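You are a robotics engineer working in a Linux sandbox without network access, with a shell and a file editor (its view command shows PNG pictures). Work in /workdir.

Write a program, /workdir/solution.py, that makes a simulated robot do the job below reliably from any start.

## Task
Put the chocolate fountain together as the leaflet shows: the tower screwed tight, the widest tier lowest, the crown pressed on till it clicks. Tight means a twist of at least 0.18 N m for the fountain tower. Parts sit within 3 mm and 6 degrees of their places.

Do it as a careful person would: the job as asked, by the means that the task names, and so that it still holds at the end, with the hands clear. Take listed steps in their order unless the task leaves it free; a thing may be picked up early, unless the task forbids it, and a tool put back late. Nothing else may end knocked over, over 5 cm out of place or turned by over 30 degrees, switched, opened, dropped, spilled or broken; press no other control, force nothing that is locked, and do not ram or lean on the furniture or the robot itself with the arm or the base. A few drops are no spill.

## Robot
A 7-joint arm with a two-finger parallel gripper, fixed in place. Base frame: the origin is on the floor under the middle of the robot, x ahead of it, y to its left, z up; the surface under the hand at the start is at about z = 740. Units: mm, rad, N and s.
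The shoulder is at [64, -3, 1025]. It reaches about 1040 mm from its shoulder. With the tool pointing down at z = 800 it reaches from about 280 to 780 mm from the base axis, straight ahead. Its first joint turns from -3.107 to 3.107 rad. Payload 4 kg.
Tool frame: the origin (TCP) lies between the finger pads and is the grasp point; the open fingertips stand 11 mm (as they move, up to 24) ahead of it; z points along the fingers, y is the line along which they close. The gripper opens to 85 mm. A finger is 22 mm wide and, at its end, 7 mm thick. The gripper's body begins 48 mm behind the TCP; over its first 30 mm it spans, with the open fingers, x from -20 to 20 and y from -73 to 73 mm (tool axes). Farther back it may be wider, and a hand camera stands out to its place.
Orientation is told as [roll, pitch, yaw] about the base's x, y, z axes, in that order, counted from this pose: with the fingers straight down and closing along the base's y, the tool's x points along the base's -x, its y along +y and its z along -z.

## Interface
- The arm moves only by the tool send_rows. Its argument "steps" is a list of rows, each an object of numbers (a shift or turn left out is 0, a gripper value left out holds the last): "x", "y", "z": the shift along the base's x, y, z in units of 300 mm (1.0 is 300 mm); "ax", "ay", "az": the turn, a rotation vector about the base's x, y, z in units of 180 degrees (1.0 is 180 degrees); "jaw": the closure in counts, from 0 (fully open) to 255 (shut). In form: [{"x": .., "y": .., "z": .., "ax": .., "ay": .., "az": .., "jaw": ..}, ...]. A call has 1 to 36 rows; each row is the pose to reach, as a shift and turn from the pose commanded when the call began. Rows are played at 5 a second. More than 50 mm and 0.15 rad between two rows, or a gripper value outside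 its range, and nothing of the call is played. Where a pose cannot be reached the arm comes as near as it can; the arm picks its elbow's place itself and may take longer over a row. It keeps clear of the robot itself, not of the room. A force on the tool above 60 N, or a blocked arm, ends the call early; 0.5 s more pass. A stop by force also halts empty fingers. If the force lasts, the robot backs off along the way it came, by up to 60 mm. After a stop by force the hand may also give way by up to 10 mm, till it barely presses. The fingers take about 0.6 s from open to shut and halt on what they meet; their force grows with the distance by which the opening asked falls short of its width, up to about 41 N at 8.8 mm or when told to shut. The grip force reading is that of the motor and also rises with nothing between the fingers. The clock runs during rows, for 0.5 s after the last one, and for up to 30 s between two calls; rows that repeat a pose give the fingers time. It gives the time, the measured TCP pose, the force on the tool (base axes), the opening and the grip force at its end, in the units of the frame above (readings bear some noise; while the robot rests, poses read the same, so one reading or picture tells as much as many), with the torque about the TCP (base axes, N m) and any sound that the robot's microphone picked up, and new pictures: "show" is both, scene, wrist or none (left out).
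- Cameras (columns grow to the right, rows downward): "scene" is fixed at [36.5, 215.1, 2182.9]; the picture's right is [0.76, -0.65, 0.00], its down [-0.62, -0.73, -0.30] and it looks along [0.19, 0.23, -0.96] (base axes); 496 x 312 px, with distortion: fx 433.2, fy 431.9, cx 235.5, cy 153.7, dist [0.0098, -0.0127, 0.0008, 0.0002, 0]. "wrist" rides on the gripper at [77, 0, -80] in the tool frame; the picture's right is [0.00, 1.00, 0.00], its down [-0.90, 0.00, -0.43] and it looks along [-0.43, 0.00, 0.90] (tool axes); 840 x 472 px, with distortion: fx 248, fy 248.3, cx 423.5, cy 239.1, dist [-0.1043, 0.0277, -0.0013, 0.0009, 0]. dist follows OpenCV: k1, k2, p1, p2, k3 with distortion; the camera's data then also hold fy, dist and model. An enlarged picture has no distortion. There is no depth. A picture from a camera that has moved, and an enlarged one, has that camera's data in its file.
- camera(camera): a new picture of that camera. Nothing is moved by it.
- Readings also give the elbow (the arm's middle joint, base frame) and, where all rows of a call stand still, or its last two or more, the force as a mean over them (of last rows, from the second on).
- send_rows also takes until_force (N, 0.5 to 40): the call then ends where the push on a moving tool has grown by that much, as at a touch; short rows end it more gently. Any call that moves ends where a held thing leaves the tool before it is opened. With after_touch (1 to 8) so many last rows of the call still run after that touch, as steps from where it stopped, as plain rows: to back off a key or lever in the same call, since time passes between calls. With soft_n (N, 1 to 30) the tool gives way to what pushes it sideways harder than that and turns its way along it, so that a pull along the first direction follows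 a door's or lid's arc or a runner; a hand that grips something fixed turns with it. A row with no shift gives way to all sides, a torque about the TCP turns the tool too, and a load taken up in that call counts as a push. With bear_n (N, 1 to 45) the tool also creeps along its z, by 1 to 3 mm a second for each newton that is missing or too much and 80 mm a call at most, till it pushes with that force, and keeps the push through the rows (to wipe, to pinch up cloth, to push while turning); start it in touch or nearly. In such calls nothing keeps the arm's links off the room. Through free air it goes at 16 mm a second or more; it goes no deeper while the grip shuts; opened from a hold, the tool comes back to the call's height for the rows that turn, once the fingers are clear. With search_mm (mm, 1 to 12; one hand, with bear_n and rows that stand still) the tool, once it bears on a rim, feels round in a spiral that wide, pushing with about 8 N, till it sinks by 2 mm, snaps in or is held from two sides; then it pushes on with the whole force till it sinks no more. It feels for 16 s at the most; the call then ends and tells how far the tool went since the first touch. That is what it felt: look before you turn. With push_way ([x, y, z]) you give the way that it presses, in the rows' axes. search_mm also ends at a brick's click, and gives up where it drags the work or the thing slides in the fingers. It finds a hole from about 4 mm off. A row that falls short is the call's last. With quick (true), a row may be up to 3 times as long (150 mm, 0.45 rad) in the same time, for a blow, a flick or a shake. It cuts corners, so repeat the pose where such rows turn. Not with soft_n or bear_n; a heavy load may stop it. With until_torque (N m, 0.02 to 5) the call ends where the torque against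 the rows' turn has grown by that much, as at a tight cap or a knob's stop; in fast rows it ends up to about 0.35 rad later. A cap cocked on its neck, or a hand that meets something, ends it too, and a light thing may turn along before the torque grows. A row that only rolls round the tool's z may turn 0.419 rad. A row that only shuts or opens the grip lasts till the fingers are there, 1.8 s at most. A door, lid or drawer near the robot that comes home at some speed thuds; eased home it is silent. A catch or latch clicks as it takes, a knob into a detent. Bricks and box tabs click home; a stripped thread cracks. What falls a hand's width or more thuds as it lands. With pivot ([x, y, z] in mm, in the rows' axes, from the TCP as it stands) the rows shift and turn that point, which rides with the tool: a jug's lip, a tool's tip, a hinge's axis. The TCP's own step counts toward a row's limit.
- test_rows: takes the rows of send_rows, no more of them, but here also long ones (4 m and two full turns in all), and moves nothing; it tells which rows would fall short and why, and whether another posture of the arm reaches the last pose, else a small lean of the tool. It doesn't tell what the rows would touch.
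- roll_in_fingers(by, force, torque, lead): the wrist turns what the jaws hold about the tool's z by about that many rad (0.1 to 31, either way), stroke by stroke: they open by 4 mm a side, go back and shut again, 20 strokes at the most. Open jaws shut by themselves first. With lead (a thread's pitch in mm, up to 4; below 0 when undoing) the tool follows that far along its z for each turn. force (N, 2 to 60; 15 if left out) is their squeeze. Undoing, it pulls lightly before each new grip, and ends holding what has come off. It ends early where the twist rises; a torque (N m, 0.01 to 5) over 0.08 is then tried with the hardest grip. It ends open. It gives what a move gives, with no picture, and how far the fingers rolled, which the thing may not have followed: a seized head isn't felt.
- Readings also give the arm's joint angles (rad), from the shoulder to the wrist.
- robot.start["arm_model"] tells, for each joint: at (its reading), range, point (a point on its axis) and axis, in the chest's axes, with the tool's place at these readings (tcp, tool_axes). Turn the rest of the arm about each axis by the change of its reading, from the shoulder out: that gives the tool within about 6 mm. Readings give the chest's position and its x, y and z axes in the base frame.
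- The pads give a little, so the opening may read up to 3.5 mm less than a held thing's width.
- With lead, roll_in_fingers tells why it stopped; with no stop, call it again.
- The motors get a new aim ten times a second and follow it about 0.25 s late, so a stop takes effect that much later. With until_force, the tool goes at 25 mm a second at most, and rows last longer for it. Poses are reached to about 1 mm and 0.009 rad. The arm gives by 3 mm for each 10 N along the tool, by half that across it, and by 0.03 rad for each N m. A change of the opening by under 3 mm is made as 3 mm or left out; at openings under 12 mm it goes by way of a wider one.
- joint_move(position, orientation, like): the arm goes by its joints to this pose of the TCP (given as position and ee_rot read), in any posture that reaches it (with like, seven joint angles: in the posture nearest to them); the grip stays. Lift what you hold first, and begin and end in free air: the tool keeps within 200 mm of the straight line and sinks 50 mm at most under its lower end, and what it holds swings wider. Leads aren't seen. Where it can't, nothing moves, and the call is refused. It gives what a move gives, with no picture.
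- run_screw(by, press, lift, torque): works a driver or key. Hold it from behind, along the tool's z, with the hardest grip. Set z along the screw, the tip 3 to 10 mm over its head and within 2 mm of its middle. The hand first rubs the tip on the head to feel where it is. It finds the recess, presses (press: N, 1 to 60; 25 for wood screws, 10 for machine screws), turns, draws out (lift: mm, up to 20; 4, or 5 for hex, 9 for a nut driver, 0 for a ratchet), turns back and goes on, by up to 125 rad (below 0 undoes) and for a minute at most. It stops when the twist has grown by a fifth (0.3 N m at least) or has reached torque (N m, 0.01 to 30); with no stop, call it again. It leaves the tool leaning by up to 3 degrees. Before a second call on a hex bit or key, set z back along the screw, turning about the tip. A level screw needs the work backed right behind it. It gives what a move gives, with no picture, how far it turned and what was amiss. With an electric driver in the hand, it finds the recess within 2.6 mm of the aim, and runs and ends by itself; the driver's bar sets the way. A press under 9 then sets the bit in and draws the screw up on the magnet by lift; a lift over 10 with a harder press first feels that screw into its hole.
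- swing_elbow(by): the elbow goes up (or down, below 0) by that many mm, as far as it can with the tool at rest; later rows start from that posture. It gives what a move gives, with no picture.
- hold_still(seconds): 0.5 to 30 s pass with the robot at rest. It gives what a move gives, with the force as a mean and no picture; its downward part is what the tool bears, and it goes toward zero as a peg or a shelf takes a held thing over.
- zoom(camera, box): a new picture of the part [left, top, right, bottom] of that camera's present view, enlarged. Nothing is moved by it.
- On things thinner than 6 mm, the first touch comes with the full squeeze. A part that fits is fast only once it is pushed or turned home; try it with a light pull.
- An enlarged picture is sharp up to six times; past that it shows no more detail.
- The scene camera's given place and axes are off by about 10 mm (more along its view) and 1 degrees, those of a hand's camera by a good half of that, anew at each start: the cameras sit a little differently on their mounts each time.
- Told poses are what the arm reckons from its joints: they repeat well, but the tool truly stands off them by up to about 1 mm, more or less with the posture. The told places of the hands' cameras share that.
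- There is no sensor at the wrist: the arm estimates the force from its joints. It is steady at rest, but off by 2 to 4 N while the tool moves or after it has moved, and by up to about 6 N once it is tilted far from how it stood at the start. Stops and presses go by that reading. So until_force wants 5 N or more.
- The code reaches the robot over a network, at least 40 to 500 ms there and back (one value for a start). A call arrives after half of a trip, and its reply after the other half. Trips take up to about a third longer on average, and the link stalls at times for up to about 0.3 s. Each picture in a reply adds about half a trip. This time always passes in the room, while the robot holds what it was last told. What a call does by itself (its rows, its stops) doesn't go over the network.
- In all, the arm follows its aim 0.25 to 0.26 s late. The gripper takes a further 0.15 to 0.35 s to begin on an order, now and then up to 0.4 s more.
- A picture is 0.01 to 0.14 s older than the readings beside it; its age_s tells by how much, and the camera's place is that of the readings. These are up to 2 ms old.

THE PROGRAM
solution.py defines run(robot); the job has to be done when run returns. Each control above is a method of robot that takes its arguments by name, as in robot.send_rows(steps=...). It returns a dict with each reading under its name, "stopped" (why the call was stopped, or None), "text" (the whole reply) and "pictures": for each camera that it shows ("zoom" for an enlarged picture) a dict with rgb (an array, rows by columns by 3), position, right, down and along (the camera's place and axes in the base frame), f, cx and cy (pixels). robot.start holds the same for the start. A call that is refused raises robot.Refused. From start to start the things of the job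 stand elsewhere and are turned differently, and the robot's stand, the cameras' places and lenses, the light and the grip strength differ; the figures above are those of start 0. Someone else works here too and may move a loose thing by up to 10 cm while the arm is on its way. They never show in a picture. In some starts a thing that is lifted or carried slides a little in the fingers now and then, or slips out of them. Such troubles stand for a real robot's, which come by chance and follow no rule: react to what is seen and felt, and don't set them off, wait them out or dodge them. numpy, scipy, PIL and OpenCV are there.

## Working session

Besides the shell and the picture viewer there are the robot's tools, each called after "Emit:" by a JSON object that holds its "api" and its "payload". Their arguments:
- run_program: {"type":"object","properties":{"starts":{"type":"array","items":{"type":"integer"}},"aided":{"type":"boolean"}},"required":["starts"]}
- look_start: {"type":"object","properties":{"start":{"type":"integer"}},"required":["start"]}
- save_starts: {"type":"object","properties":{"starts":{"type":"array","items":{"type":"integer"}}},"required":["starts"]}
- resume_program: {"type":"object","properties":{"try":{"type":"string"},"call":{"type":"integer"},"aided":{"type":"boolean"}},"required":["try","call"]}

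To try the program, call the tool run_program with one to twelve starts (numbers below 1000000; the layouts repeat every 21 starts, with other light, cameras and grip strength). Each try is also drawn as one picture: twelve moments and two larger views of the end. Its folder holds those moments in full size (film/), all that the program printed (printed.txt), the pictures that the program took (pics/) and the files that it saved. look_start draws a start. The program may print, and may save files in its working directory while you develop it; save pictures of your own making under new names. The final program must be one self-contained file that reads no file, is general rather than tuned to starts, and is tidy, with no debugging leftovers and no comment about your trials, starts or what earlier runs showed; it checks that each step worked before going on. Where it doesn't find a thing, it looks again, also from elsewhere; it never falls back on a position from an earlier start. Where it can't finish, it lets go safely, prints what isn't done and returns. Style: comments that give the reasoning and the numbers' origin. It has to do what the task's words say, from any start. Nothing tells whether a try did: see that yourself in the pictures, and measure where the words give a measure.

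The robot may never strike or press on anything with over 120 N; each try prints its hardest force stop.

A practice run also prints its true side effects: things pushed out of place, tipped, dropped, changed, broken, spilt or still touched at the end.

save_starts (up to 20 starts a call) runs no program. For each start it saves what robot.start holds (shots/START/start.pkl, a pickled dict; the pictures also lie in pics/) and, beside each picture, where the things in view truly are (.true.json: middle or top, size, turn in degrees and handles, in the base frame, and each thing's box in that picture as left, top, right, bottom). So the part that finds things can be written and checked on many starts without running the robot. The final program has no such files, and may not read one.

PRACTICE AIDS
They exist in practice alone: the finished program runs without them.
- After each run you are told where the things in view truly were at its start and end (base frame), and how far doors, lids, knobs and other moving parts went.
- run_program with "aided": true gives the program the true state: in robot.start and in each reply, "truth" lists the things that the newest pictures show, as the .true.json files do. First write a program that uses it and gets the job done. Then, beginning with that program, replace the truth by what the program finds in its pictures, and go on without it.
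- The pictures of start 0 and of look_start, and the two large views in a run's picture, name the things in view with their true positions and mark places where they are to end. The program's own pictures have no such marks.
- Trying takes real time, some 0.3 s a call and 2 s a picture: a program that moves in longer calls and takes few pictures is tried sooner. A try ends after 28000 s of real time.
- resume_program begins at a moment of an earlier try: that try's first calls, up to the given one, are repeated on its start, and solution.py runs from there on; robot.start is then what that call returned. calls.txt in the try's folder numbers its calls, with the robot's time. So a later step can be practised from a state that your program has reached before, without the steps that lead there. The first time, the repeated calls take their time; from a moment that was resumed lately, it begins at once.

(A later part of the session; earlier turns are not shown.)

```bash
cd /workdir && cat src/40_arm.py src/50_planning.py
```

```text
# --------------------------------------------------------------------------------- the arm

REST = np.diag([-1.0, 1.0, -1.0])      # the tool's axes at roll = pitch = yaw = 0
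WRIST_BACK = 310.0                     # from the TCP to the sixth joint, as in the arm's model


def tool_axes(z, x):
    """Tool orientations with the fingers along z and the camera as far as may be toward x."""
    z = unit(z)
    y = unit(np.cross(z, x))
    return np.stack([np.cross(y, z), y, z], -1)


def leaning(azimuth, tilt):
    """The fingers lean from straight down toward the azimuth; the camera is on the upper side."""
    out = heading(azimuth)
    return tool_axes(out * np.sin(tilt) - UP * np.cos(tilt), out * np.cos(tilt) + UP * np.sin(tilt))


def pad_points(gap):
    """The corners and edges of the finger pads, in the tool frame."""
    tip = tip_ahead(gap)
    return np.array([(x, side * (gap / 2 + y), tip - z) for x in (-11, 0, 11) for side in (-1, 1)
                     for y, z in ((0, 0), (7.5, 0), (0, 12), (12.5, 7), (12.5, 20), (0, 26), (12.5, 33))])


def hand_balls(gap):
    """Balls (x, y, z, radius) in the tool frame that cover the hand behind the pads.  Read off
    pictures of the hand from two sides, with the fingers open, half shut and shut."""
    tip, y = tip_ahead(gap), gap / 2
    knuckle, elbow = np.array([y + 24, tip - 47]), np.array([57 + gap / 14, -62 - gap / 4])
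    balls = []
    for side in (-1, 1):
        for a, b, xs, r in (([y + 7, tip - 42], knuckle, (-6, 6), 8), (knuckle, elbow, (-6, 6), 8),
                            ([y + 7, tip - 45], [13, -78], (-13, 13), 7)):
            balls += [(x, side * b_y, b_z, r) for x in xs for b_y, b_z in np.linspace(a, b, 4)]
        balls += [(x, side * 14, -56, 8) for x in (-12, 0, 12)] + [(0, side * 14, -70, 21), (0, side * 30, -86, 21)]
    balls += [(x, 0, -56, 8) for x in (-12, 0, 12)]
    balls += [(27 * np.cos(t), 27 * np.sin(t), -110, 13) for t in np.arange(8) * np.pi / 4]
    balls += [(0, 0, -z, 40) for z in range(130, 250, 28)] + [(0, 0, -272, 50), (0, 0, -WRIST_BACK, 66)]
    balls += [(-43, 0, -93, 17), (-43, 0, -108, 17)]                        # cable box
    balls += [(79, 0, -98, 19), (62, 0, -104, 10), (48, 0, -110, 10)]       # camera and its stalk
    balls += [(x, y, -152, 18) for x in (42, 62) for y in (-34, -11, 11, 34)]   # the wrist's own housing
    return np.array(balls, float)


def placed(points, p, R):
    """Tool-frame points in the base frame, for one pose or many."""
    return p[..., None, :] + points @ np.swapaxes(R, -1, -2)


LINK_RADII = np.array([55.0, 62, 56, 52, 50, 50])


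def link_centres(elbow, wrist):
    """Where the balls stand that cover the upper arm's end, the elbow and the forearm."""
    return np.stack([0.75 * elbow] + [elbow + s * (wrist - elbow) for s in (0, 0.2, 0.4, 0.6, 0.8)], -2)


def to_mast(points):
    """Distance to the robot's own mast and the head on it, as triangulated from scene pictures."""
    return np.minimum(np.linalg.norm(points[..., :2] - [-60, 175], axis=-1) - 35,
                      np.linalg.norm(points - [-40, 190, 1540], axis=-1) - 115)


class Arm:
    """The robot's readings, kinematics and plain moves."""

    def __init__(self, robot):
        self.robot = robot
        model, chest = robot.start['arm_model'], np.array(robot.start['chest position'])
        self.zero, self.points, self.axes = np.array(model['at']), model['point'] + chest, unit(model['axis'])
        self.tcp, self.tool = model['tcp'] + chest, Rotation.from_matrix(np.transpose(model['tool_axes'])).as_matrix()
        self.limits = np.array(model['range'])
        upright = self.forward(np.zeros(7))[2][0]
        self.shoulder = np.r_[upright[0, :2], upright[1, 2]]
        self.upper, self.fore = upright[3, 2] - upright[1, 2], upright[5, 2] - upright[3, 2]
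        self.mount, self.heard = np.zeros(6), ''
        self.note(robot.start)

    def note(self, reply):
        self.reply = reply
        self.p = np.array(reply['position'], float)
        self.R = Rotation.from_euler('xyz', reply['ee_rot']).as_matrix() @ REST
        self.q, self.gap = np.array(reply['joint angles']), reply['finger_gap']
        self.heard += str(reply.get('heard', ''))
        if reply.get('heard') or (reply.get('stopped') and 'the force o' not in reply['stopped']): log('  NOTE', reply['clock'], reply.get('heard'), reply['stopped'], self.p, self.gap)  # DEV
        return reply

    def forward(self, q):
        """TCP, tool axes and joint places for rows of joint angles."""
        q = np.atleast_2d(q)
        R, shift, joints = np.eye(3)[None], np.zeros((len(q), 3)), []
        for i in range(7):
            joints.append(R @ self.points[i] + shift)
            R = R @ turn(np.outer(q[:, i] - self.zero[i], self.axes[i]))
            shift = joints[-1] - R @ self.points[i]
        return R @ self.tcp + shift, R @ self.tool, np.stack(joints, 1)

    def postures(self, p, R, bend=0):
        """Six postures for each pose (wrist bent either way; elbow up or swung away from the mast),
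        their costs, and the balls round their links.  The cost grows near a joint's stop, near the
        mast and near a singularity: at all of these the arm would move its elbow unasked.
        bend: the sign that the sixth joint must have, if any."""
        wrist = p - WRIST_BACK * R[..., 2] - self.shoulder
        reach, out = np.linalg.norm(wrist, axis=-1), np.hypot(wrist[..., 0], wrist[..., 1])
        q4 = np.arccos(np.clip((reach ** 2 - self.upper ** 2 - self.fore ** 2) / (2 * self.upper * self.fore), -1, 1))
        postures = []
        for q3 in (0.0, -0.55, -1.1):
            aside = np.arcsin(np.clip(-self.fore * np.sin(q4) * np.sin(q3) / out, -1, 1))
            q1 = np.arctan2(wrist[..., 1], wrist[..., 0]) - aside
            q2 = (np.arctan2(out * np.cos(aside), wrist[..., 2])
                  - np.arctan2(self.fore * np.sin(q4) * np.cos(q3), self.upper + self.fore * np.cos(q4)))
            forearm = (turn(np.outer(q1, UP)) @ turn(np.outer(q2, [0, 1, 0])) @ turn(-q3 * UP)
                       @ turn(np.outer(q4, [0, 1, 0])))
            W = np.swapaxes(forearm, -1, -2) @ R * [-1, -1, 1]
            postures += [np.stack([q1, q2, q3 + 0 * q1, q4, -np.arctan2(s * W[..., 1, 2], s * W[..., 0, 2]),
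                                   s * np.arccos(np.clip(W[..., 2, 2], -1, 1)),
                                   -np.arctan2(s * W[..., 2, 1], -s * W[..., 2, 0])], -1) for s in (1, -1)]
        q = np.array(postures)
        elbow = self.upper * (heading(q[..., 0]) * np.sin(q[..., 1:2]) + UP * np.cos(q[..., 1:2]))
        links = self.shoulder + link_centres(elbow, wrist)
        mast = (to_mast(links) - LINK_RADII).min(-1)
        room = np.minimum(q - self.limits[:, 0], self.limits[:, 1] - q).min(-1)
        cost = (8 * np.maximum(0.3 - room, 0) + 8 * np.maximum(0.45 - np.abs(q[..., 5]), 0) - 0.5 * q[..., 2]
                + 8 * np.maximum(0.55 - q4, 0) + 0.02 * np.maximum(280 - out, 0) + 0.05 * np.maximum(40 - mast, 0))
        usable = (room > 0.07) & (q4 > 0.25) & (np.abs(q[..., 5]) > 0.2) & (out > 200) & (mast > 12)
        return q, np.where(usable & (bend * q[..., 5] >= 0), cost, np.inf), links

    def rows(self, poses, gap=None, **options):
        """Plays poses (p, R) as rows.  Rows count from the pose last commanded, which differs from
        the measured one only by the arm's sag; so counting from the measured pose cancels that."""
        steps = []
        for p, R in poses:
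            values = np.r_[(p - self.p) / 300, Rotation.from_matrix(R @ self.R.T).as_rotvec() / np.pi]
            steps.append(dict(zip(('x', 'y', 'z', 'ax', 'ay', 'az'), values.tolist())))
            if gap is not None:
                steps[-1]['jaw'] = int(np.clip(round((85 - gap) / 0.335), 0, 255))   # 0.335 mm a count
        return self.note(self.robot.send_rows(steps=steps, **options))

    def line(self, p, R=None, stride=30.0, **options):
        """Goes straight to a pose, stride mm to a row; tells whether the call was stopped."""
        R = self.R if R is None else R
        spin = Rotation.from_matrix(R @ self.R.T).as_rotvec()
        n = int(min(max(np.linalg.norm(p - self.p) / stride, np.linalg.norm(spin) / 0.1), 35)) + 1
        poses = [(self.p + s * (p - self.p), turn(s * spin) @ self.R) for s in np.arange(1, n + 1) / n]
        return bool(self.rows(poses, **options)['stopped'])

    def set_gap(self, gap):
        self.rows([(self.p, self.R)], gap=gap)

    def swing(self, q, pose=None):
        """Goes to a posture along the straight line in joint space, which the planner has checked;
        in short legs, so that the arm keeps to it.  pose: where the TCP is to end exactly."""
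        for end in np.linspace(self.q, q, int(np.abs(q - self.q).max() / 0.8) + 2)[1:]:
            (p,), (R,), (joints,) = self.forward(end)
            if pose is not None and np.allclose(end, q):
                p, R = pose
            try:
                self.note(self.robot.joint_move(position=p.tolist(), like=end.tolist(),
                                                orientation=Rotation.from_matrix(R @ REST).as_euler('xyz').tolist()))
            except self.robot.Refused:
                log('REFUSED', self.q, end)  # DEV
                # Close to its mast the arm refuses joint moves, but rows take the hand the same way.
                self.rows([*zip(*self.forward(np.linspace(self.q, end, 31)[1:])[:2]), (p, R)])
            # With the upper arm upright, the first and third joints stand in for each other; so places are compared.
            astray = np.linalg.norm(self.forward(self.q)[2][0] - joints, axis=1).max() > 100 or abs(self.q[6] - end[6]) > 1.5
            if self.reply['stopped'] or astray: log('  SWING', end, self.q, self.reply['stopped'])  # DEV
            if self.reply['stopped'] or np.linalg.norm(self.p - p) > 25 or astray:
                raise Trouble('the arm fell short on its way (%s)' % self.reply['stopped'])

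    def look(self, points=None, margin=10.0):
        """An enlarged wrist picture that takes in the points; without any, the whole view."""
        box = [0, 0, 840, 472]
        if points is not None:
            # The told lens: f = 248 px and barrel distortion; the box is given in its picture.
            c = ((points - self.p) @ self.R - CAMERA_AT - self.mount[:3]) @ CAMERA_AXES.T
            xy = np.clip(c[:, :2] / np.maximum(c[:, 2:], 20), [-1.9, -1.1], [1.9, 1.1])
            r2 = np.minimum((xy * xy).sum(1, keepdims=True), 3)
            uv = [423.5, 239.1] + 248 * xy * (1 - 0.1043 * r2 + 0.0277 * r2 * r2)
            half = (uv.max(0) - uv.min(0)) / 2 + 248 * margin / max(c[:, 2].mean(), 50)
            half = np.array([420, 236]) * np.clip((half / [420, 236]).max(), 1 / 6, 1)
            middle = np.clip((uv.max(0) + uv.min(0)) / 2, half, [840, 472] - half)
            box = np.round(np.r_[middle - half, middle + half]).astype(int).tolist()
        picture = self.robot.zoom(camera='wrist', box=box)['pictures']['zoom']
        # The arm may have settled a little since the last reading; the picture has its present pose.
        self.R = Rotation.from_matrix(np.transpose([picture[k] for k in ('right', 'down', 'along')]) @ CAMERA_AXES).as_matrix()
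        self.p = picture['position'] - self.R @ CAMERA_AT
        return View(picture, (self.p, self.R), self.gap, self.mount)


# -------------------------------------------------------------------------------- planning

# held: the part in the tool's frame; width: what the fingers close on.
Grip = namedtuple('Grip', 'held width cost')
Plan = namedtuple('Plan', 'cost p R q')
HAND_MARGIN, LINK_MARGIN = 28.0, 10.0      # kept clear on the way; joint moves stray by less

# Where a part may be gripped round its axis: from, to (heights), the width there, and the lowest
# height that a fingertip may have without touching the skirt or what the part is set on.
BANDS = {RING: [(0, 6, 48, -3), (0, 6, 48, 2.2)], SLEEVE: [(0, 22, 42, 2.5)], CROWN: [(20, 28, 58, 3)],
         AUGER: [(180, 202, 14, 182)], TOWER: [(h - 20, h + 20, 34, 0) for h in (100, 75, 125, 150, 60, 170)] + [(5, 38, 44, 0)],
         **{tier: [(tier.height - 14.5, tier.height, 44.4, tier.height - 13.5)] for tier in TIERS}}


def round_grips(shape, tilts):
    """Grips with the part's axis between the pads, at a tilt (degrees) to the fingers; a positive
    tilt has the camera on the part's upper side."""
    for rank, (low, high, width, floor) in enumerate(BANDS[shape]):
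        for tilt, depth, extra in itertools.product(np.radians(tilts), (11, 6), (0, 4)):
            sin, cos = np.sin(tilt), np.cos(tilt)
            height = max((low + high) / 2, floor + 11 * abs(sin) + depth * cos) + extra
            # The longer the line of contact, the less the part can swivel between the pads.
            along = np.linspace(low, high, 21) - height
            share = np.mean((np.abs(along * sin) < 11) & (-along * cos < depth))
            if share > 0.2 and (depth == 11 or abs(sin) > 0.7) and (not extra or high - low < 30):
                axis = np.array([sin, 0, -cos])
                held = Body(shape, UP * (tip_ahead(width) - depth) - height * axis, axis)
                # The foot of a long part has to find its seat, so the camera had better see it.
                edges = View.planned(np.zeros(3), np.eye(3), width).edges_of(held)[0]
                blind = shape.height > 100 and not ((edges - held.foot) @ axis < 15).any()
                yield Grip(held, width, 2 * (1 - share) + 0.15 * rank + 0.7 * (depth < 11) + blind)


def wall_grips():
    """The bowl is wider than the hand opens, so its wall is pinched, 22 mm down from the rim."""
    rim, down = np.array([91.0, 0, 41.2]), unit([-26.2, 0, -40.5])
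    for swivel, side in itertools.product((0, -0.3, 0.3, -0.55, 0.55), (1, -1)):
        R = tool_axes(down, np.array([0, side, 0])) @ turn([0, swivel, 0])
        p = rim + (22 - 10 * abs(swivel)) * down - tip_ahead(4) * R[:, 2]
        yield Grip(Body(BOWL, np.zeros(3), UP).seen_from(p, R), 4.0, 2 * abs(swivel))


def poses_onto(body, held, count=36):
    """All round the body's axis: the tool poses at which the held part would be that body."""
    R = turn(np.outer(np.arange(count) * 2 * np.pi / count, body.axis)) @ turn_onto(held.axis, body.axis)
    return body.foot - R @ held.foot, R


def way_in(R):
    """The direction from which the open fingers come: as near to from above as their plane allows."""
    return unit(UP - R[..., 1] * R[..., 2, 1:2])


def penalty(clear, least, ample):
    return np.where(clear < least, np.inf, 2 * np.maximum((ample - clear) / (ample - least), 0) ** 2)


class Planner:
    """Knows where everything stands, and picks poses and ways that keep clear of it."""

    def __init__(self, arm):
        self.arm, self.bench = arm, None
        self.loose, self.built = [], []
        self.perched = []           # a part on the stack that is not yet known to sit right
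        self.lost = []              # a part that has fallen, where it is guessed to be till it is found
        self.surveyed = False
        self.bumps = []             # grip poses on the way to which the hand met something

    def things(self, but=None):
        return [body for body in self.loose + self.built + self.perched + self.lost + self.bench.fixtures()
                if body is not but]

    def replace(self, body, *news):
        for bodies in (self.loose, self.perched):
            bodies[:] = [new for old in bodies for new in (news if old is body else [old])]

    def shift_stack(self, shift):
        for bodies in (self.built, self.perched):
            bodies[:] = [body._replace(foot=body.foot + shift * [1, 1, 0]) for body in bodies]

    def to_room(self, points):
        """Distance to the leaflet and to the walls that may rise just beyond the table's ends."""
        if self.bench is None:
            return np.full(points.shape[:-1], np.inf)
        return np.minimum(WALL_GAP - self.bench.table.beyond(points)[..., 0], self.bench.to_leaflet(points))

    def to_things(self, points, but=None):
        """Distance to the table and what is on it.  Before the survey, nothing is taller than the auger."""
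        if not self.surveyed:
            return points[..., 2] - BOARD_Z - AUGER.height
        clear = self.bench.to_floor(points)
        for body in self.things(but):
            near = np.square(points - body.middle).sum(-1) < (body.shape.size + NEAR) ** 2
            if near.any():
                clear[near] = np.minimum(clear[near], body.distance(points[near]))
        return clear

    def hand_gaps(self, points, but=None):
        """Distances to the things, the room, and the robot's own mast and column (110 mm in radius)."""
        column = np.linalg.norm(points[..., :2] - self.arm.shoulder[:2], axis=-1) - 110
        return np.stack([self.to_things(points, but), self.to_room(points), np.minimum(to_mast(points), column)])

    def hand_room(self, points, but=None):
        return self.hand_gaps(points, but).min(0)

    def link_room(self, links):
        return (np.minimum(self.to_things(links), self.to_room(links)) - LINK_RADII).min(-1)

    def hand_cost(self, p, R, gap, but=None):
        """The pads may pass close by things; the rest of the hand is less well known."""
        balls = hand_balls(gap)
        pads = self.hand_room(placed(pad_points(gap), p, R), but).min(-1)
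        rest = (self.hand_room(placed(balls[:, :3], p, R)) - balls[:, 3]).min(-1)
        return penalty(pads, 1.2, 6) + penalty(rest, 2, 22)

    def held_cost(self, p, R, held):
        return 0.0 if held is None else penalty(self.hand_room(placed(held.skin(20), p, R)).min(-1), 12, 20)

    def bend(self, held):
        """While it holds something, the arm will not swing its wrist through the straight."""
        return 0 if held is None else np.sign(self.arm.q[5])

    def best(self, stops, R, extra=0.0, gaps=(85,), but=None, bend=0, start=None, travel=0.15):
        """The cheapest of many candidates.  Each is an orientation and a few stops along a straight
        move, all reached in one posture; the plan is for the first stop.  travel: the cost of a
        radian from the posture start, which is the present one unless given."""
        cost = 0
        for p in stops:
            q, more, links = self.arm.postures(p, R, bend)
            cost = np.maximum(cost, more + penalty(self.link_room(links), 15, 60))
            first = q if p is stops[0] else first
            cost[np.abs(q - first).max(-1) > 1.3] = np.inf
        cost = cost + travel * np.abs(first - (self.arm.q if start is None else start)).sum(-1)
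        kind, cost = cost.argmin(0), cost.min(0) + extra
        for p, gap in zip(stops[::-1], (list(gaps) * len(stops))[len(stops) - 1::-1]):
            live = np.isfinite(cost)
            if live.any():
                cost[live] += self.hand_cost(p[live], R[live], gap, but) / len(stops) * 2
        i = cost.argmin()
        return Plan(cost[i], stops[0][i], R[i], first[kind[i], i])

    def plan_pick(self, body, grip, opening, bend=0, poses=None):
        p, R = poses or poses_onto(body, grip.held)
        # The pads must close level enough not to scoop the part up, and the hand stays above it.
        extra = np.where((np.abs(R[:, 2, 1]) < 0.75) & (R[:, 2, 2] < 0.1), 1.5 * R[:, 2, 1] ** 2, np.inf)
        for place, axes in self.bumps:
            extra += 4 * ((np.linalg.norm(p - place, axis=1) < 20) & (np.linalg.norm(R - axes, axis=(1, 2)) < 0.5))
        stops = [p + d * way_in(R) for d in (STAND_OFF, 25, 12, 0, 0)]
        return self.best(stops, R, extra, [opening] * 4 + [grip.width], body, bend)

    def plan_place(self, seat, rise, grip, start, short=0.0):
        """The part comes down onto its seat from rise mm above it.  The last (short) mm are left to
        the sense of touch; the ring, which is thinner than a fingertip, is always let go a little early."""
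        p, R = poses_onto(seat, grip.held)
        stops = [p + UP * height for height in np.linspace(rise, short + 5 * (seat.shape is RING), 4)]
        return self.best(stops + [stops[-1] - 30 * R[..., 2]], R, 0.0, [grip.width] * 3 + [min(grip.width + 14, 85)] * 2,
                         bend=np.sign(start[5]), start=start)

    def choose_grip(self, body, grips, seats):
        """The grip that serves best both where the part lies and at one of the seats (body, rise)."""
        best = np.inf, None
        for grip in sorted(grips, key=lambda g: g.cost):
            if grip.cost > best[0]:
                break
            for play, bend in itertools.product((18, 9), (1, -1)):
                pick = self.plan_pick(body, grip, grip.width + play, bend)
                cost = grip.cost + pick.cost + 1.2 * (play < 18)
                for seat, rise in seats if cost < best[0] else ():
                    total = cost + self.plan_place(seat, rise, grip, pick.q).cost
                    if total < best[0]:
                        best = total, (grip, grip.width + play, pick)
        return best

    def bit_gaps(self, p, R, held):
        """For tool poses: the gaps of each bit of the hand and of what it holds."""
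        points = np.vstack([pad_points(self.arm.gap)] + ([] if held is None else [held.skin(20)]))
        balls = np.vstack([hand_balls(self.arm.gap), np.c_[points, np.zeros(len(points))]])
        return self.hand_gaps(placed(balls[:, :3], p, R)) - balls[:, 3]

    def plan_lift(self, height, held):
        """The shift that lifts the part: straight up, unless it would brush what stands beside or over it."""
        shifts = height * np.vstack([UP, UP + 0.5 * heading(np.arange(8) * np.pi / 4)])
        clear = [self.bit_gaps(self.arm.p + np.outer(np.linspace(0.3, 1, 6), shift), self.arm.R, held).min() for shift in shifts]
        return shifts[np.argmax(np.minimum(clear, 6) + np.r_[3, [0] * 8])]

    def clearances(self, q, held):
        """For postures: the TCP, the tool's axes, the gaps of the hand's bits, and the links' clearance."""
        arm = self.arm
        p, R, joints = arm.forward(q)
        links = arm.shoulder + link_centres(joints[:, 3] - arm.shoulder, joints[:, 5] - arm.shoulder)
        return p, R, self.bit_gaps(p, R, held), np.minimum(self.link_room(links) - 15, (to_mast(links) - LINK_RADII).min(-1))

    def way_is_clear(self, start, end, held, first, last):
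        """Checks the straight line between two postures.  The margins taper off toward the first
        and the last posture of a route, which may be close to things; but only a bit of the hand
        that is nearer than 6 mm there may be so on the way, and only to the same kind of thing."""
        p, R, hand, links = self.clearances(np.linspace(start, end, int(np.abs(end - start).max() / 0.05) + 3), held)
        gone = np.r_[0, np.cumsum(np.linalg.norm(np.diff(p, axis=0), axis=1))]
        margin, least = HAND_MARGIN, LINK_MARGIN
        for i in [0] * first + [-1] * last:
            there = hand[:, [i]]
            there = np.minimum(np.maximum(there.min(-1, keepdims=True) - 3, 5), there - 1.5)
            margin, least = np.minimum(margin, there + 0.07 * np.abs(gone - gone[i])[:, None]), min(least, links[i] - 2)
        upright = held is None or (R @ held.axis)[:, 2].min() > min((R @ held.axis)[[0, -1], 2]) - 0.5
        return (hand > margin).all() and links.min() > least and upright

    def waypoints(self, p, R, q, held, strays):
        """Clear postures round a pose: higher, further back, further in, turned straight out from
        the shoulder, and so many strays that are drawn at random."""
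        draw = np.random.default_rng(strays).standard_normal
        steps = np.array(list(itertools.product((0, 70, 150, 240, 330), (0, 70), (0, 120))))
        places = p + steps @ [UP, -R[:, 2], unit((self.arm.shoulder + [250, 250, 0] - p) * [1, 1, 0])]
        turned = leaning(np.arctan2(*(p - self.arm.shoulder)[1::-1]), 0.2)
        qs, cost, _ = self.arm.postures(
            np.vstack([places, places[8:], p + 150 * UP + 110 * draw((strays, 3))]),
            np.concatenate([[R] * 20 + [turned] * 12, turn(0.5 * draw((strays + 1, 3)))[1:] @ R]), self.bend(held))
        kind = (0.2 * cost + np.abs(qs - q).sum(-1)).argmin(0)
        qs = np.array([q] + [qs[k, i] for i, k in enumerate(kind) if np.isfinite(cost[k, i])])
        _, _, hand, links = self.clearances(qs, held)
        return list(qs[(hand.min((0, 2)) > HAND_MARGIN) & (links > LINK_MARGIN)])

    def route(self, plan, held=None):
        """The shortest chain of postures to the plan's.  Legs are checked only once they are wanted."""
        arm = self.arm
        if self.way_is_clear(arm.q, plan.q, held, True, True):
            return [plan.q]
        for strays in (0, 40, 120):
            nodes = np.array([arm.q] + self.waypoints(arm.p, arm.R, arm.q, held, strays)
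                             + self.waypoints(*plan[1:], held, strays) + [plan.q])
            lengths = np.linalg.norm((nodes[:, None] - nodes) * [1, 1, 0.5, 1, 0.5, 0.5, 0.3], axis=-1) ** 1.2 + 0.25
            checked = set()
            for _ in range(250 + 5 * strays):
                before = dijkstra(lengths, indices=0, return_predecessors=True)[1]
                if before[-1] < 0:
                    break
                path = [len(nodes) - 1]
                while path[0]:
                    path.insert(0, before[path[0]])
                for leg in zip(path, path[1:]):
                    if leg not in checked and not self.way_is_clear(*nodes[list(leg)], held, not leg[0], bool(leg[1] == path[-1])):
                        lengths[leg] = np.inf
                        break
                    checked.add(leg)
                else:
                    if strays: log('  strays', strays, _)  # DEV
                    return nodes[path[1:]]
        raise NoWay('there is no clear way for the arm')

    def go(self, plan, held=None):
        if not np.isfinite(plan.cost):
            raise NoWay('the place is out of reach')
        *vias, end = self.route(plan, held)
        if held is not None and vias: log('  route', len(vias), np.abs(np.diff([self.arm.q] + vias + [end], axis=0)).sum(0))  # DEV
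        for q in vias:
            self.arm.swing(q)
        self.arm.swing(end, (plan.p, plan.R))
```

```bash
cd /workdir && cat src/60_scout.py; sed -n 1,230p src/70_job.py
```

```text
# --------------------------------------------------------------------------- looking around

# Views of the motor for the camera's calibration, far apart in direction, distance and place in
# the picture: azimuth from straight out, tilt, distance, spot.  The last ones are spares.
CALIBRATION_VIEWS = [(0, 0.45, 420, (0, -0.3)), (-0.8, 0.8, 310, (0.45, -0.3)), (0.5, 0.75, 310, (-0.45, -0.2)),
                     (1.3, 0.15, 270, (0.3, 0)), (-1.4, 0.2, 270, (-0.3, -0.35)),
                     (-0.5, 0.1, 300, (0.4, 0.2)), (0.7, 0.3, 350, (-0.4, 0.1)), (-0.2, 0.7, 340, (0, 0.1))]
# Rounds of the survey, each looking from elsewhere: the camera's (u, v) over the board, the tool's
# tilt, and the (v from, v to) that the picture takes in.
SURVEY_ROUNDS = [[(200, -80, 0.35, -225, 225), (170, 0, 0.75, 20, 330), (-170, 0, 0.75, 20, 330), (-200, -80, 0.35, -225, 225)],
                 [(-290, 40, 0.4, -200, 200), (0, -140, 0.45, -225, 225), (290, 40, 0.4, -200, 200)],
                 [(90, 90, 0.4, -120, 300), (-90, 90, 0.4, -120, 300), (-320, -130, 0.4, -225, 150), (320, -130, 0.4, -225, 150)]]


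class Scout:
    """Takes the camera round, and keeps the planner's picture of the table up to date."""

    def __init__(self, planner):
        self.planner, self.arm = planner, planner.arm
        self.overview = None        # the first view, from high over the table
        self.misses = []            # parts at places where they were expected, but not got hold of

    def go_to_see(self, point, azimuth, tilt, distance, spot=(0, 0), held=None):
        """Puts the camera where it sees the point at that spot of its picture (in focal lengths),
        or as nearly so as the arm and the room allow.  Tells whether it got there."""
        changes = np.array(list(itertools.product((0, -0.2, 0.2, -0.4, 0.4), (0, -0.12, 0.12, 0.25), (0, -0.1, 0.1, 0.25))))
        R = np.array([leaning(azimuth + a, tilt + t) for a, t, _ in changes])
        rays = R @ unit(np.r_[spot, 1] @ CAMERA_AXES)
        p = point - distance * (1 + changes[:, 2:]) * rays - R @ CAMERA_AT
        return self.go_to_best(p, R, np.abs(changes) @ [2, 4, 5], held, 0.15)

    def go_to_best(self, p, R, cost, held, travel):
        planner = self.planner
        try:
            planner.go(planner.best([p], R, cost + planner.held_cost(p, R, held), [self.arm.gap],
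                                    bend=planner.bend(held), travel=travel), held)
        except NoWay:
            log('no way to see', p[0])  # DEV
            return False
        return True

    def sight(self, body, others, held=None):
        """Close views of the body's top from two sides.  If it can, the hand doesn't turn for them:
        the camera's errors are then the same as on a held part, and cancel."""
        arm, views = self.arm, []
        home, level, aside = arm.p, arm.R, unit(arm.R[:, 1] * [1, 1, 0])
        turned = np.array([leaning(a, tilt) for a in np.arange(12) * np.pi / 6 for tilt in (0.3, 0.8)])
        for side in (1, -1):
            shifts = np.array(list(itertools.product((20, 40, 70, 110), (0, -35, 35, -70, 70, -120, 120))))
            rays = turned @ unit(np.array([0.55 * side, -0.35, 1]) @ CAMERA_AXES)
            p = np.vstack([home + shifts @ [side * aside, np.cross(UP, aside)]]
                          + [body.top - distance * rays - turned @ CAMERA_AT for distance in (240, 340)])
            R = np.array([level] * len(shifts) + 2 * list(turned))
            counts = []
            for pose in zip(p, R):
                view = View.planned(*pose, arm.gap, arm.mount)
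                view.held, view.berth = held and held.moved(*pose), 6.0       # no peeping between the fingers
                counts.append(np.sum(view.edges_of(body, others)[0][:, 2] > body.top[2] - 25))
            share = np.array(counts) / max(*counts, 1)
            cost = np.r_[np.linalg.norm(shifts, axis=1) / 80, np.repeat([3, 3.5], len(turned))] + 6 * (1 - share)
            if self.go_to_best(p, R, np.where(share > 0.4, cost, np.inf), held, 0.5):
                log('  vantage', (arm.p - home) @ aside, (arm.p - home) @ np.cross(UP, aside), angle(arm.R[:, 2], level[:, 2]), max(counts))  # DEV
                skin = body.skin()
                views.append(arm.look(skin[skin[:, 2] > body.top[2] - 30], 12))
                views[-1].held = held and held.moved(arm.p, arm.R)
        if not views:
            raise Trouble('there is no place from which to see the %s' % body.shape.name)
        return views

    def get_bearings(self):
        """Finds the table and the motor, and calibrates the wrist camera on the motor."""
        arm, planner = self.arm, self.planner
        # The scene camera is aimed at the work; its picture is too coarse for more than that.
        scene = arm.robot.start['pictures']['scene']
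        aim = scene['position'] + np.array(scene['along']) * (BOARD_Z - scene['position'][2]) / scene['along'][2]
        out = np.arctan2(*(aim - arm.shoulder)[1::-1])
        # The hand may start beside a wall, so it first comes in and up without turning.
        arm.line(arm.shoulder + 380 * heading(out) + 85 * UP, stride=40)
        for aside in (0, -0.15, 0.15, -0.3, 0.3, -0.45):
            R = leaning(out + aside, 0.3)
            p = arm.shoulder + 420 * heading(out + aside) + 260 * UP - R @ CAMERA_AT
            if not self.go_to_best(p[None], R[None], 0, None, 0.15):
                continue
            arm.mount[:] = 0
            overview = arm.look()
            merit, table = find_table([overview], aim + 70 * heading(out), out + np.radians(np.arange(-150, -29)), 180)
            board = Slab(table.point(0, BOARD_HALF[1] + 30 - table.half[1]), table.yaw, BOARD_HALF)
            planner.bench = Bench(table, board, Slab(board.point(0, BOARD_HALF[1] + 15), table.yaw, table.half))
            seeds = list(Search([overview], planner.bench).seeds(MOTOR, [UP], 1))
            log('table', merit, table.middle, np.degrees(table.yaw), table.half, 'motor', seeds)  # DEV
            if merit < 0.04 or not seeds:
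                continue
            motor, views = Body(MOTOR, np.r_[seeds[0][0][:2], BOARD_Z], UP), []
            for azimuth, *rest in CALIBRATION_VIEWS:
                if len(views) < 5 and self.go_to_see(motor.at(80), out + azimuth, *rest):
                    views.append(arm.look(motor.skin(30), 25))
            motor, misfit = calibrate(motor, views) if views else (motor, np.inf)
            log('calibrated', misfit, arm.mount[:3], np.degrees(arm.mount[3:]), motor.foot)  # DEV
            if misfit < 5:       # standard deviations
                planner.built, self.overview = [motor], overview
                return
        raise Trouble('the motor is not to be seen')

    def sweep(self, places, held=None):
        board, views = self.planner.bench.board, []
        for u, v, tilt, near, far in places:
            point, eye = board.point(u, (near + far) / 2), board.point(u, v, BOARD_Z + 470)
            x, y, z = CAMERA_AXES @ ((point - eye) @ leaning(board.yaw + np.pi / 2, tilt))
            if self.go_to_see(point, board.yaw + np.pi / 2, tilt, np.linalg.norm(point - eye), (x / z, y / z), held):
                views.append(self.arm.look(board.point(*np.meshgrid([u - 270, u + 270], [near, far])).reshape(-1, 3), 0))
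        return views

    def find_stack(self, views):
        """The motor, with all that is on it, may have been moved by up to 100 mm."""
        if not views:
            raise Trouble('there is no place from which to see the motor')
        built = self.planner.built
        widest = max(built, key=lambda body: body.shape.radius)
        others = [body for body in built if body is not widest]
        fits = [fit(slide(widest, view, 125, others)[1], views, slack=(10, 10, 1), lean=0.01) for view in views]
        seen = max(fits, key=lambda f: f.marks)
        log('stack', seen.match, seen.marks, seen.body.foot - widest.foot)  # DEV
        if seen.marks < 0.35:
            raise Trouble('the motor is not to be seen')
        self.planner.shift_stack(seen.body.foot - widest.foot)

    def find_parts(self, views, wanted, least):
        """Brings the list of loose parts up to date, and gives those of the wanted shapes (a list
        with repeats) that are missing.  least: the merit that a new find must have; a part that was
        left on the stack is believed to be elsewhere only if it is seen there beyond doubt."""
        planner = self.planner
        if not planner.surveyed:
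            table, wide = planner.bench.table, views + [self.overview]
            table = find_table(wide, table.middle, table.yaw + np.radians(np.arange(-3, 3.1, 0.2)), 45)[1]
            board = find_board(views, table)
            planner.bench = Bench(table, board, find_leaflet(wide, table, board))
        self.find_stack(views)
        search = Search(views, planner.bench, planner.built + planner.bench.fixtures()[:2], self.misses)
        loose, missing = search.recall([body for body in planner.loose if not repeats(body, self.misses)]), []
        # What is easily told by colour or size goes first and is then out of the way.
        for shape in [BOWL, RING, CROWN] + TIERS + [AUGER, TOWER, SLEEVE]:
            number = wanted.count(shape) - sum(body.shape is shape for body in loose)
            if number > 0:
                axes = [UP] + (FALLEN.get(shape, []) if planner.surveyed or shape is TOWER else [])
                found = search.find(shape, axes, number, 0.62 if [shape] == [b.shape for b in planner.perched] else least)
                for seen in found: log('  found', show(seen.body), seen.merit)  # DEV
                loose += [seen.body for seen in found]
                missing += [shape] * (number - len(found))
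        planner.loose, planner.lost, planner.surveyed = loose, [], True
        log('missing', [shape.name for shape in missing])  # DEV
        dbg('survey', views, search.known)  # DEV
        return missing


# --------------------------------------------------------------------------------- the job

# height: of the part's foot over the motor's; guide: what it is threaded onto or into;
# tilts: the grips that leave room for the hand there (degrees between fingers and axis).
Step = namedtuple('Step', 'shape height guide tilts')
TOWER_FOOT, THREAD, PITCH = 94.5, 9.5, 3.0      # screwed home, the tower stands on the ring
ABOVE, BESIDE = (0, 15, -15, 30, -30, 45, 60), (60, 68, 76)
ANY_TILT = ABOVE + (-45, 75)
STEPS = [Step(BOWL, 85.0, MOTOR, None), Step(RING, 88.5, MOTOR, ABOVE),
         Step(TOWER, TOWER_FOOT + THREAD, MOTOR, (60, 75, 90, 45, 105, 0)),
         Step(AUGER, 108.0, TOWER, (0, 15, -15, -30, 75, 90))]      # between these, the camera would look along it
for k, tier in enumerate(TIERS):     # a collar and a sleeve take up 40 mm of the tower between them
    if k:
        STEPS.append(Step(SLEEVE, TOWER_FOOT + 18 + 40 * k, TOWER, BESIDE))
    STEPS.append(Step(tier, TOWER_FOOT + 58 + 40 * k - tier.height, TOWER, BESIDE + ((45, 30, 15, 0) if k == 3 else ())))
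STEPS.append(Step(CROWN, TOWER_FOOT + 181, TOWER, ABOVE))
TURNING_GRIP = Grip(Body(TOWER, UP * (TOWER.height - 12), -UP), 33.6, 0)      # from above, along the tower

TOUCH = 7.0       # N; the force reading is off by up to 4 N while the arm moves
TIGHT = 0.3       # N m; well over the 0.18 asked for, and under the 0.45 at which the motor turns along
SEATED = 3.5      # mm; a part that has caught on something stands higher than this
TRIES = 12        # for one part, before the job is given up


class Job:
    def __init__(self, robot):
        self.arm = Arm(robot)
        self.planner = Planner(self.arm)
        self.scout = Scout(self.planner)
        self.steps = list(STEPS)
        self.sure = False           # whether the planner's picture of the table can be trusted
        self.grip = None            # how the present part lies in the fingers
        self.way_out = None         # the free pose from which the hand went in among things

    def seat(self, step):
        """Where the part is to sit, and from how far above that it is lowered."""
        motor = self.planner.built[0]
        seat = Body(step.shape, motor.at(step.height), UP)
        return seat, max(body.top[2] for body in self.planner.built) + 22 - seat.foot[2]

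    # ---- picking up

    def free_spots(self, shape, but=None):
        """The few places on the board where the part would rest with the most room round it, each with
        the height to lower it from.  The auger stands only in its cup; the tower may also lie."""
        planner, board, spots = self.planner, self.planner.bench.board, []
        if shape is AUGER:
            return [(Body(AUGER, board.point(*FIXTURES[HOLDER]), UP), HOLDER.height + 20)]
        places = board.point(*np.meshgrid(np.arange(-300, 301, 30), np.arange(-120, 121, 30))).reshape(-1, 3)
        out = np.linalg.norm((places - self.arm.shoulder)[:, :2], axis=1)
        for axis in [UP] + [unit(side * board.axes[0] - 0.032 * UP) for side in (1, -1) if shape is TOWER]:
            spine = places + np.linspace(-0.5, 0.5, 5)[:, None, None] * shape.height * axis
            room = np.min([np.linalg.norm((spine - body.at(h))[..., :2], axis=-1) - body.shape.radius
                           for body in planner.things(but) for h in np.linspace(0, body.shape.height, 5)], (0, 1))
            free = np.minimum(room, -board.beyond(spine).max((0, 2))) > shape.radius + 10
            # The arm is freest some 600 mm from its shoulder.
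            merit = np.where(free, np.minimum(room, shape.radius + 70) - 0.1 * np.abs(out - 600), -np.inf)
            for _ in range(3):
                if np.isfinite(merit.max()):
                    spots.append((planner.bench.rest(shape, places[merit.argmax()], axis), 50.0))
                    merit[np.linalg.norm(places - places[merit.argmax()], axis=1) < 100] = -np.inf
        return spots

    def fetch(self, step):
        """Picks up the part with a grip that also serves at its seat.  Where there is none, the part
        is moved to a free spot instead; and if it is hemmed in, one of its neighbours is."""
        planner, shape = self.planner, step.shape
        bodies = planner.perched or [body for body in planner.loose if body.shape is shape]
        if not bodies:
            raise Trouble('the %s is not to be seen' % shape.name)
        if planner.perched and shape is TOWER:
            self.unscrew(bodies[0])
            return self.lift(30)
        if self.pick_up(bodies, step.tilts, [self.seat(step)]):
            return
        gaps = [min(body.distance(other.skin()).min() for body in bodies) for other in planner.loose]
        neighbours = [[planner.loose[i]] for i in np.argsort(gaps) if gaps[i] < 45 and planner.loose[i].shape is not shape]
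        for movers in [bodies] + neighbours:
            if self.pick_up(movers, ANY_TILT):
                return self.set_down()
        self.scout.misses += bodies
        raise Trouble('there is no room to grip the %s' % shape.name)

    def pick_up(self, bodies, tilts, seats=None):
        """Lifts the handiest of the like bodies, with a grip that serves at one of the seats or else
        at a free spot.  Tells whether there was such a grip."""
        planner, shape, choices = self.planner, bodies[0].shape, []
        grips = list(wall_grips() if shape is BOWL else round_grips(shape, tilts))
        for body in bodies:
            cost, choice = planner.choose_grip(body, grips, seats or self.free_spots(shape, body))
            choices.append((cost + 5 * repeats(body, self.scout.misses), choice, body))
        cost, choice, body = min(choices, key=lambda c: c[0])
        if choice is None:
            return False
        log('grip', shape.name, bool(seats), cost, 'tilt', np.degrees(np.arctan2(choice[0].held.axis[0], -choice[0].held.axis[2])), choice[0].held.foot, 'open', choice[1])  # DEV
        # High enough to come out of the auger's cup, or off the stack if it has caught there.
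        height = 60 if shape.height > 100 else 35
        if bodies is planner.perched:
            height = max(other.top[2] for other in planner.built) + 22 - body.foot[2]
        self.take(body, *choice)
        self.lift(max(height, 25))
        return True

    def take(self, body, grip, opening, plan):
        """Looks at the part twice on the way in, and shuts the fingers on it."""
        arm, planner, misses, first = self.arm, self.planner, self.scout.misses, body
        # True parts match by 0.65 and more from so close, false finds by less than 0.5.
        least = 0.5 if repeats(body, misses) else 0.56
        misses.append(body)
        arm.set_gap(opening)
        planner.go(plan)
        views, others = [], planner.things(body)
        for distance in (22, 0):
            views.append(arm.look(body.skin(), 14))
            seen = best_fit(body, views, others, slack=(4, 4, 2), lean=0.05)
            log('  seen', show(seen.body), 'moved', seen.body.middle - body.middle, seen.match, seen.marks, seen.shown)  # DEV
            dbg('take', views[-1:], [seen.body], others)  # DEV
            if seen.match < least:
                raise Trouble('the %s is no longer where it was' % body.shape.name)
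            planner.replace(body, seen.body)
            body = seen.body
            R = turn_onto(first.axis, body.axis) @ plan.R
            p = body.foot - R @ grip.held.foot
            if distance:
                if (np.linalg.norm(p - plan.p + STAND_OFF * way_in(plan.R)) > 3
                        and planner.plan_pick(body, grip, opening, poses=(p[None], R[None])).cost == np.inf):
                    misses.pop()
                    raise Moved('the %s has moved' % body.shape.name)
                self.way_out = arm.p, arm.R
            if not self.feel_toward(p + distance * way_in(R), R, 10 if distance else 3, 3):
                planner.bumps.append((p, R))
                misses.pop()
                raise Trouble('the fingers met something on their way to the %s' % body.shape.name)
        arm.set_gap(0)
        log('  gap', arm.gap, arm.reply['grip_force'], arm.reply['wrist_force'])  # DEV
        self.grip = grip._replace(held=body.seen_from(arm.p, arm.R))
        planner.replace(body)
        self.check_held()
        misses.pop()

    def feel_toward(self, p, R, stride, within):
        """Goes toward the pose till something is felt, and tells whether it came that near.  The
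        force estimate jumps where a joint changes its direction, so a touch counts if it is felt twice."""
        arm, last = self.arm, np.inf
        while True:
            stopped = arm.line(p, R, stride=stride, until_force=TOUCH)
            left = np.linalg.norm(arm.p - p)
            if stopped: log('  touch', arm.reply['stopped'][:40], arm.p - p, arm.reply['wrist_force'], arm.reply['torque'])  # DEV
            if not stopped or left < within:
                return True
            if left > last - 2 or 'force' not in arm.reply['stopped']:
                return False
            last, stride = left, min(stride, 2)

    def lift(self, height):
        """Lifts the part and looks how it hangs.  If that is askew, it is put back for a new grip."""
        arm, planner, low = self.arm, self.planner, self.arm.p
        self.pull_up(low + planner.plan_lift(height, self.grip.held))
        log('  lifted', self.arm.p - self.way_out[0] + STAND_OFF * way_in(self.arm.R))  # DEV
        try:
            self.measure_held(0.45)
        except Trouble:
            if self.holds():
                self.feel_toward(low, arm.R, 3, 0)
                self.give_up_grip()
            raise
        self.way_out = None

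    def pull_up(self, p):
        """A part that sticks would take the motor along, or whatever holds it; so it is let go instead."""
        arm, low = self.arm, self.arm.p
        if not self.feel_toward(p, arm.R, 5, 3) and self.holds():
            arm.line(low, stride=3, until_force=TOUCH)
            raise Trouble('the %s sticks fast' % self.give_up_grip().name)

    def give_up_grip(self):
        """Opens the fingers, and gives the part's shape.  Till it is found again, the part is taken to
        be in its seat if it was over the stack, and else to stand right below."""
        arm, planner = self.arm, self.planner
        left, seat = self.grip.held.moved(arm.p, arm.R), self.seat(self.steps[0])[0]
        if left.shape is seat.shape and np.hypot(*(left.foot - seat.foot)[:2]) < 30:
            planner.perched = [seat]
        else:
            planner.lost.append(planner.bench.rest(left.shape, left.middle, left.axis))
        arm.set_gap(min(max(self.grip.width, arm.gap) + 14, 85))
        self.grip = None
        return left.shape

    def holds(self):
        """The pads give, so the opening reads up to 3.5 mm short."""
        return self.grip is not None and max(self.grip.width - 6, 1.5) < self.arm.gap < self.grip.width + 4

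    def check_held(self):
        if not self.holds():
            raise Trouble('the %s is not in the fingers' % self.grip.held.shape.name)

    def measure_held(self, least=0.3):
        """The part settles, and may slide or swivel between the pads, but it stays midway between
        them.  Gives how far its foot has strayed since it was last measured."""
        arm, built = self.arm, self.planner.built
        self.check_held()
        view = arm.look(self.grip.held.moved(arm.p, arm.R).skin(), 12)
        body = self.grip.held.moved(arm.p, arm.R)
        seen = best_fit(body, [view], built, slack=(3, 2, 3), lean=(0.03, 0.08, 0.03), axes=arm.R)
        if seen.match < 0.6:
            # The pads act as a hinge, and the part may have slid out along them as well.
            pads = arm.p + (tip_ahead(arm.gap) - 8) * arm.R[:, 2]
            swung = [body.seen_from(pads, np.eye(3)).moved(pads, turn(a * arm.R[:, 1])) for a in np.arange(-0.9, 0.91, 0.06)]
            swung = max((slide(other, view, 15, built, level=False) for other in swung), key=lambda t: t[0])[1]
            swung = swung._replace(foot=swung.foot + arm.R[:, 1] * ((body.middle - swung.middle) @ arm.R[:, 1]))
            wider = max((best_fit(start, [view], built, slack=(9, 2, 9), lean=(0.05, lean, 0.05), axes=arm.R, tries=24)
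                         for start, lean in ((body, 0.3), (swung, 0.1))), key=lambda f: f.match)
            log('  wider', seen.match, wider.match)  # DEV
            seen = wider if wider.match > seen.match + 0.08 else seen
        # What the picture doesn't tell would drift from look to look; so a new place has to match better.
        still = fit(body, [view], built, slack=(0.01,) * 3, lean=1e-4)
        seen = still if still.match > seen.match - 0.02 else seen
        held = seen.body.seen_from(arm.p, arm.R)
        log('  held', held.foot - self.grip.held.foot, np.degrees(np.cross(self.grip.held.axis, held.axis)), 'y', held.middle[1], held.axis[1], seen.match, seen.marks)  # DEV
        dbg('held', [view], [seen.body], self.planner.built)  # DEV
        if seen.match < least:
            raise Trouble('the %s lies askew in the fingers' % body.shape.name)
        self.grip = self.grip._replace(held=held)
        return np.linalg.norm(seen.body.foot - body.foot)

    # ---- putting on

    def pose_for(self, seat):
```

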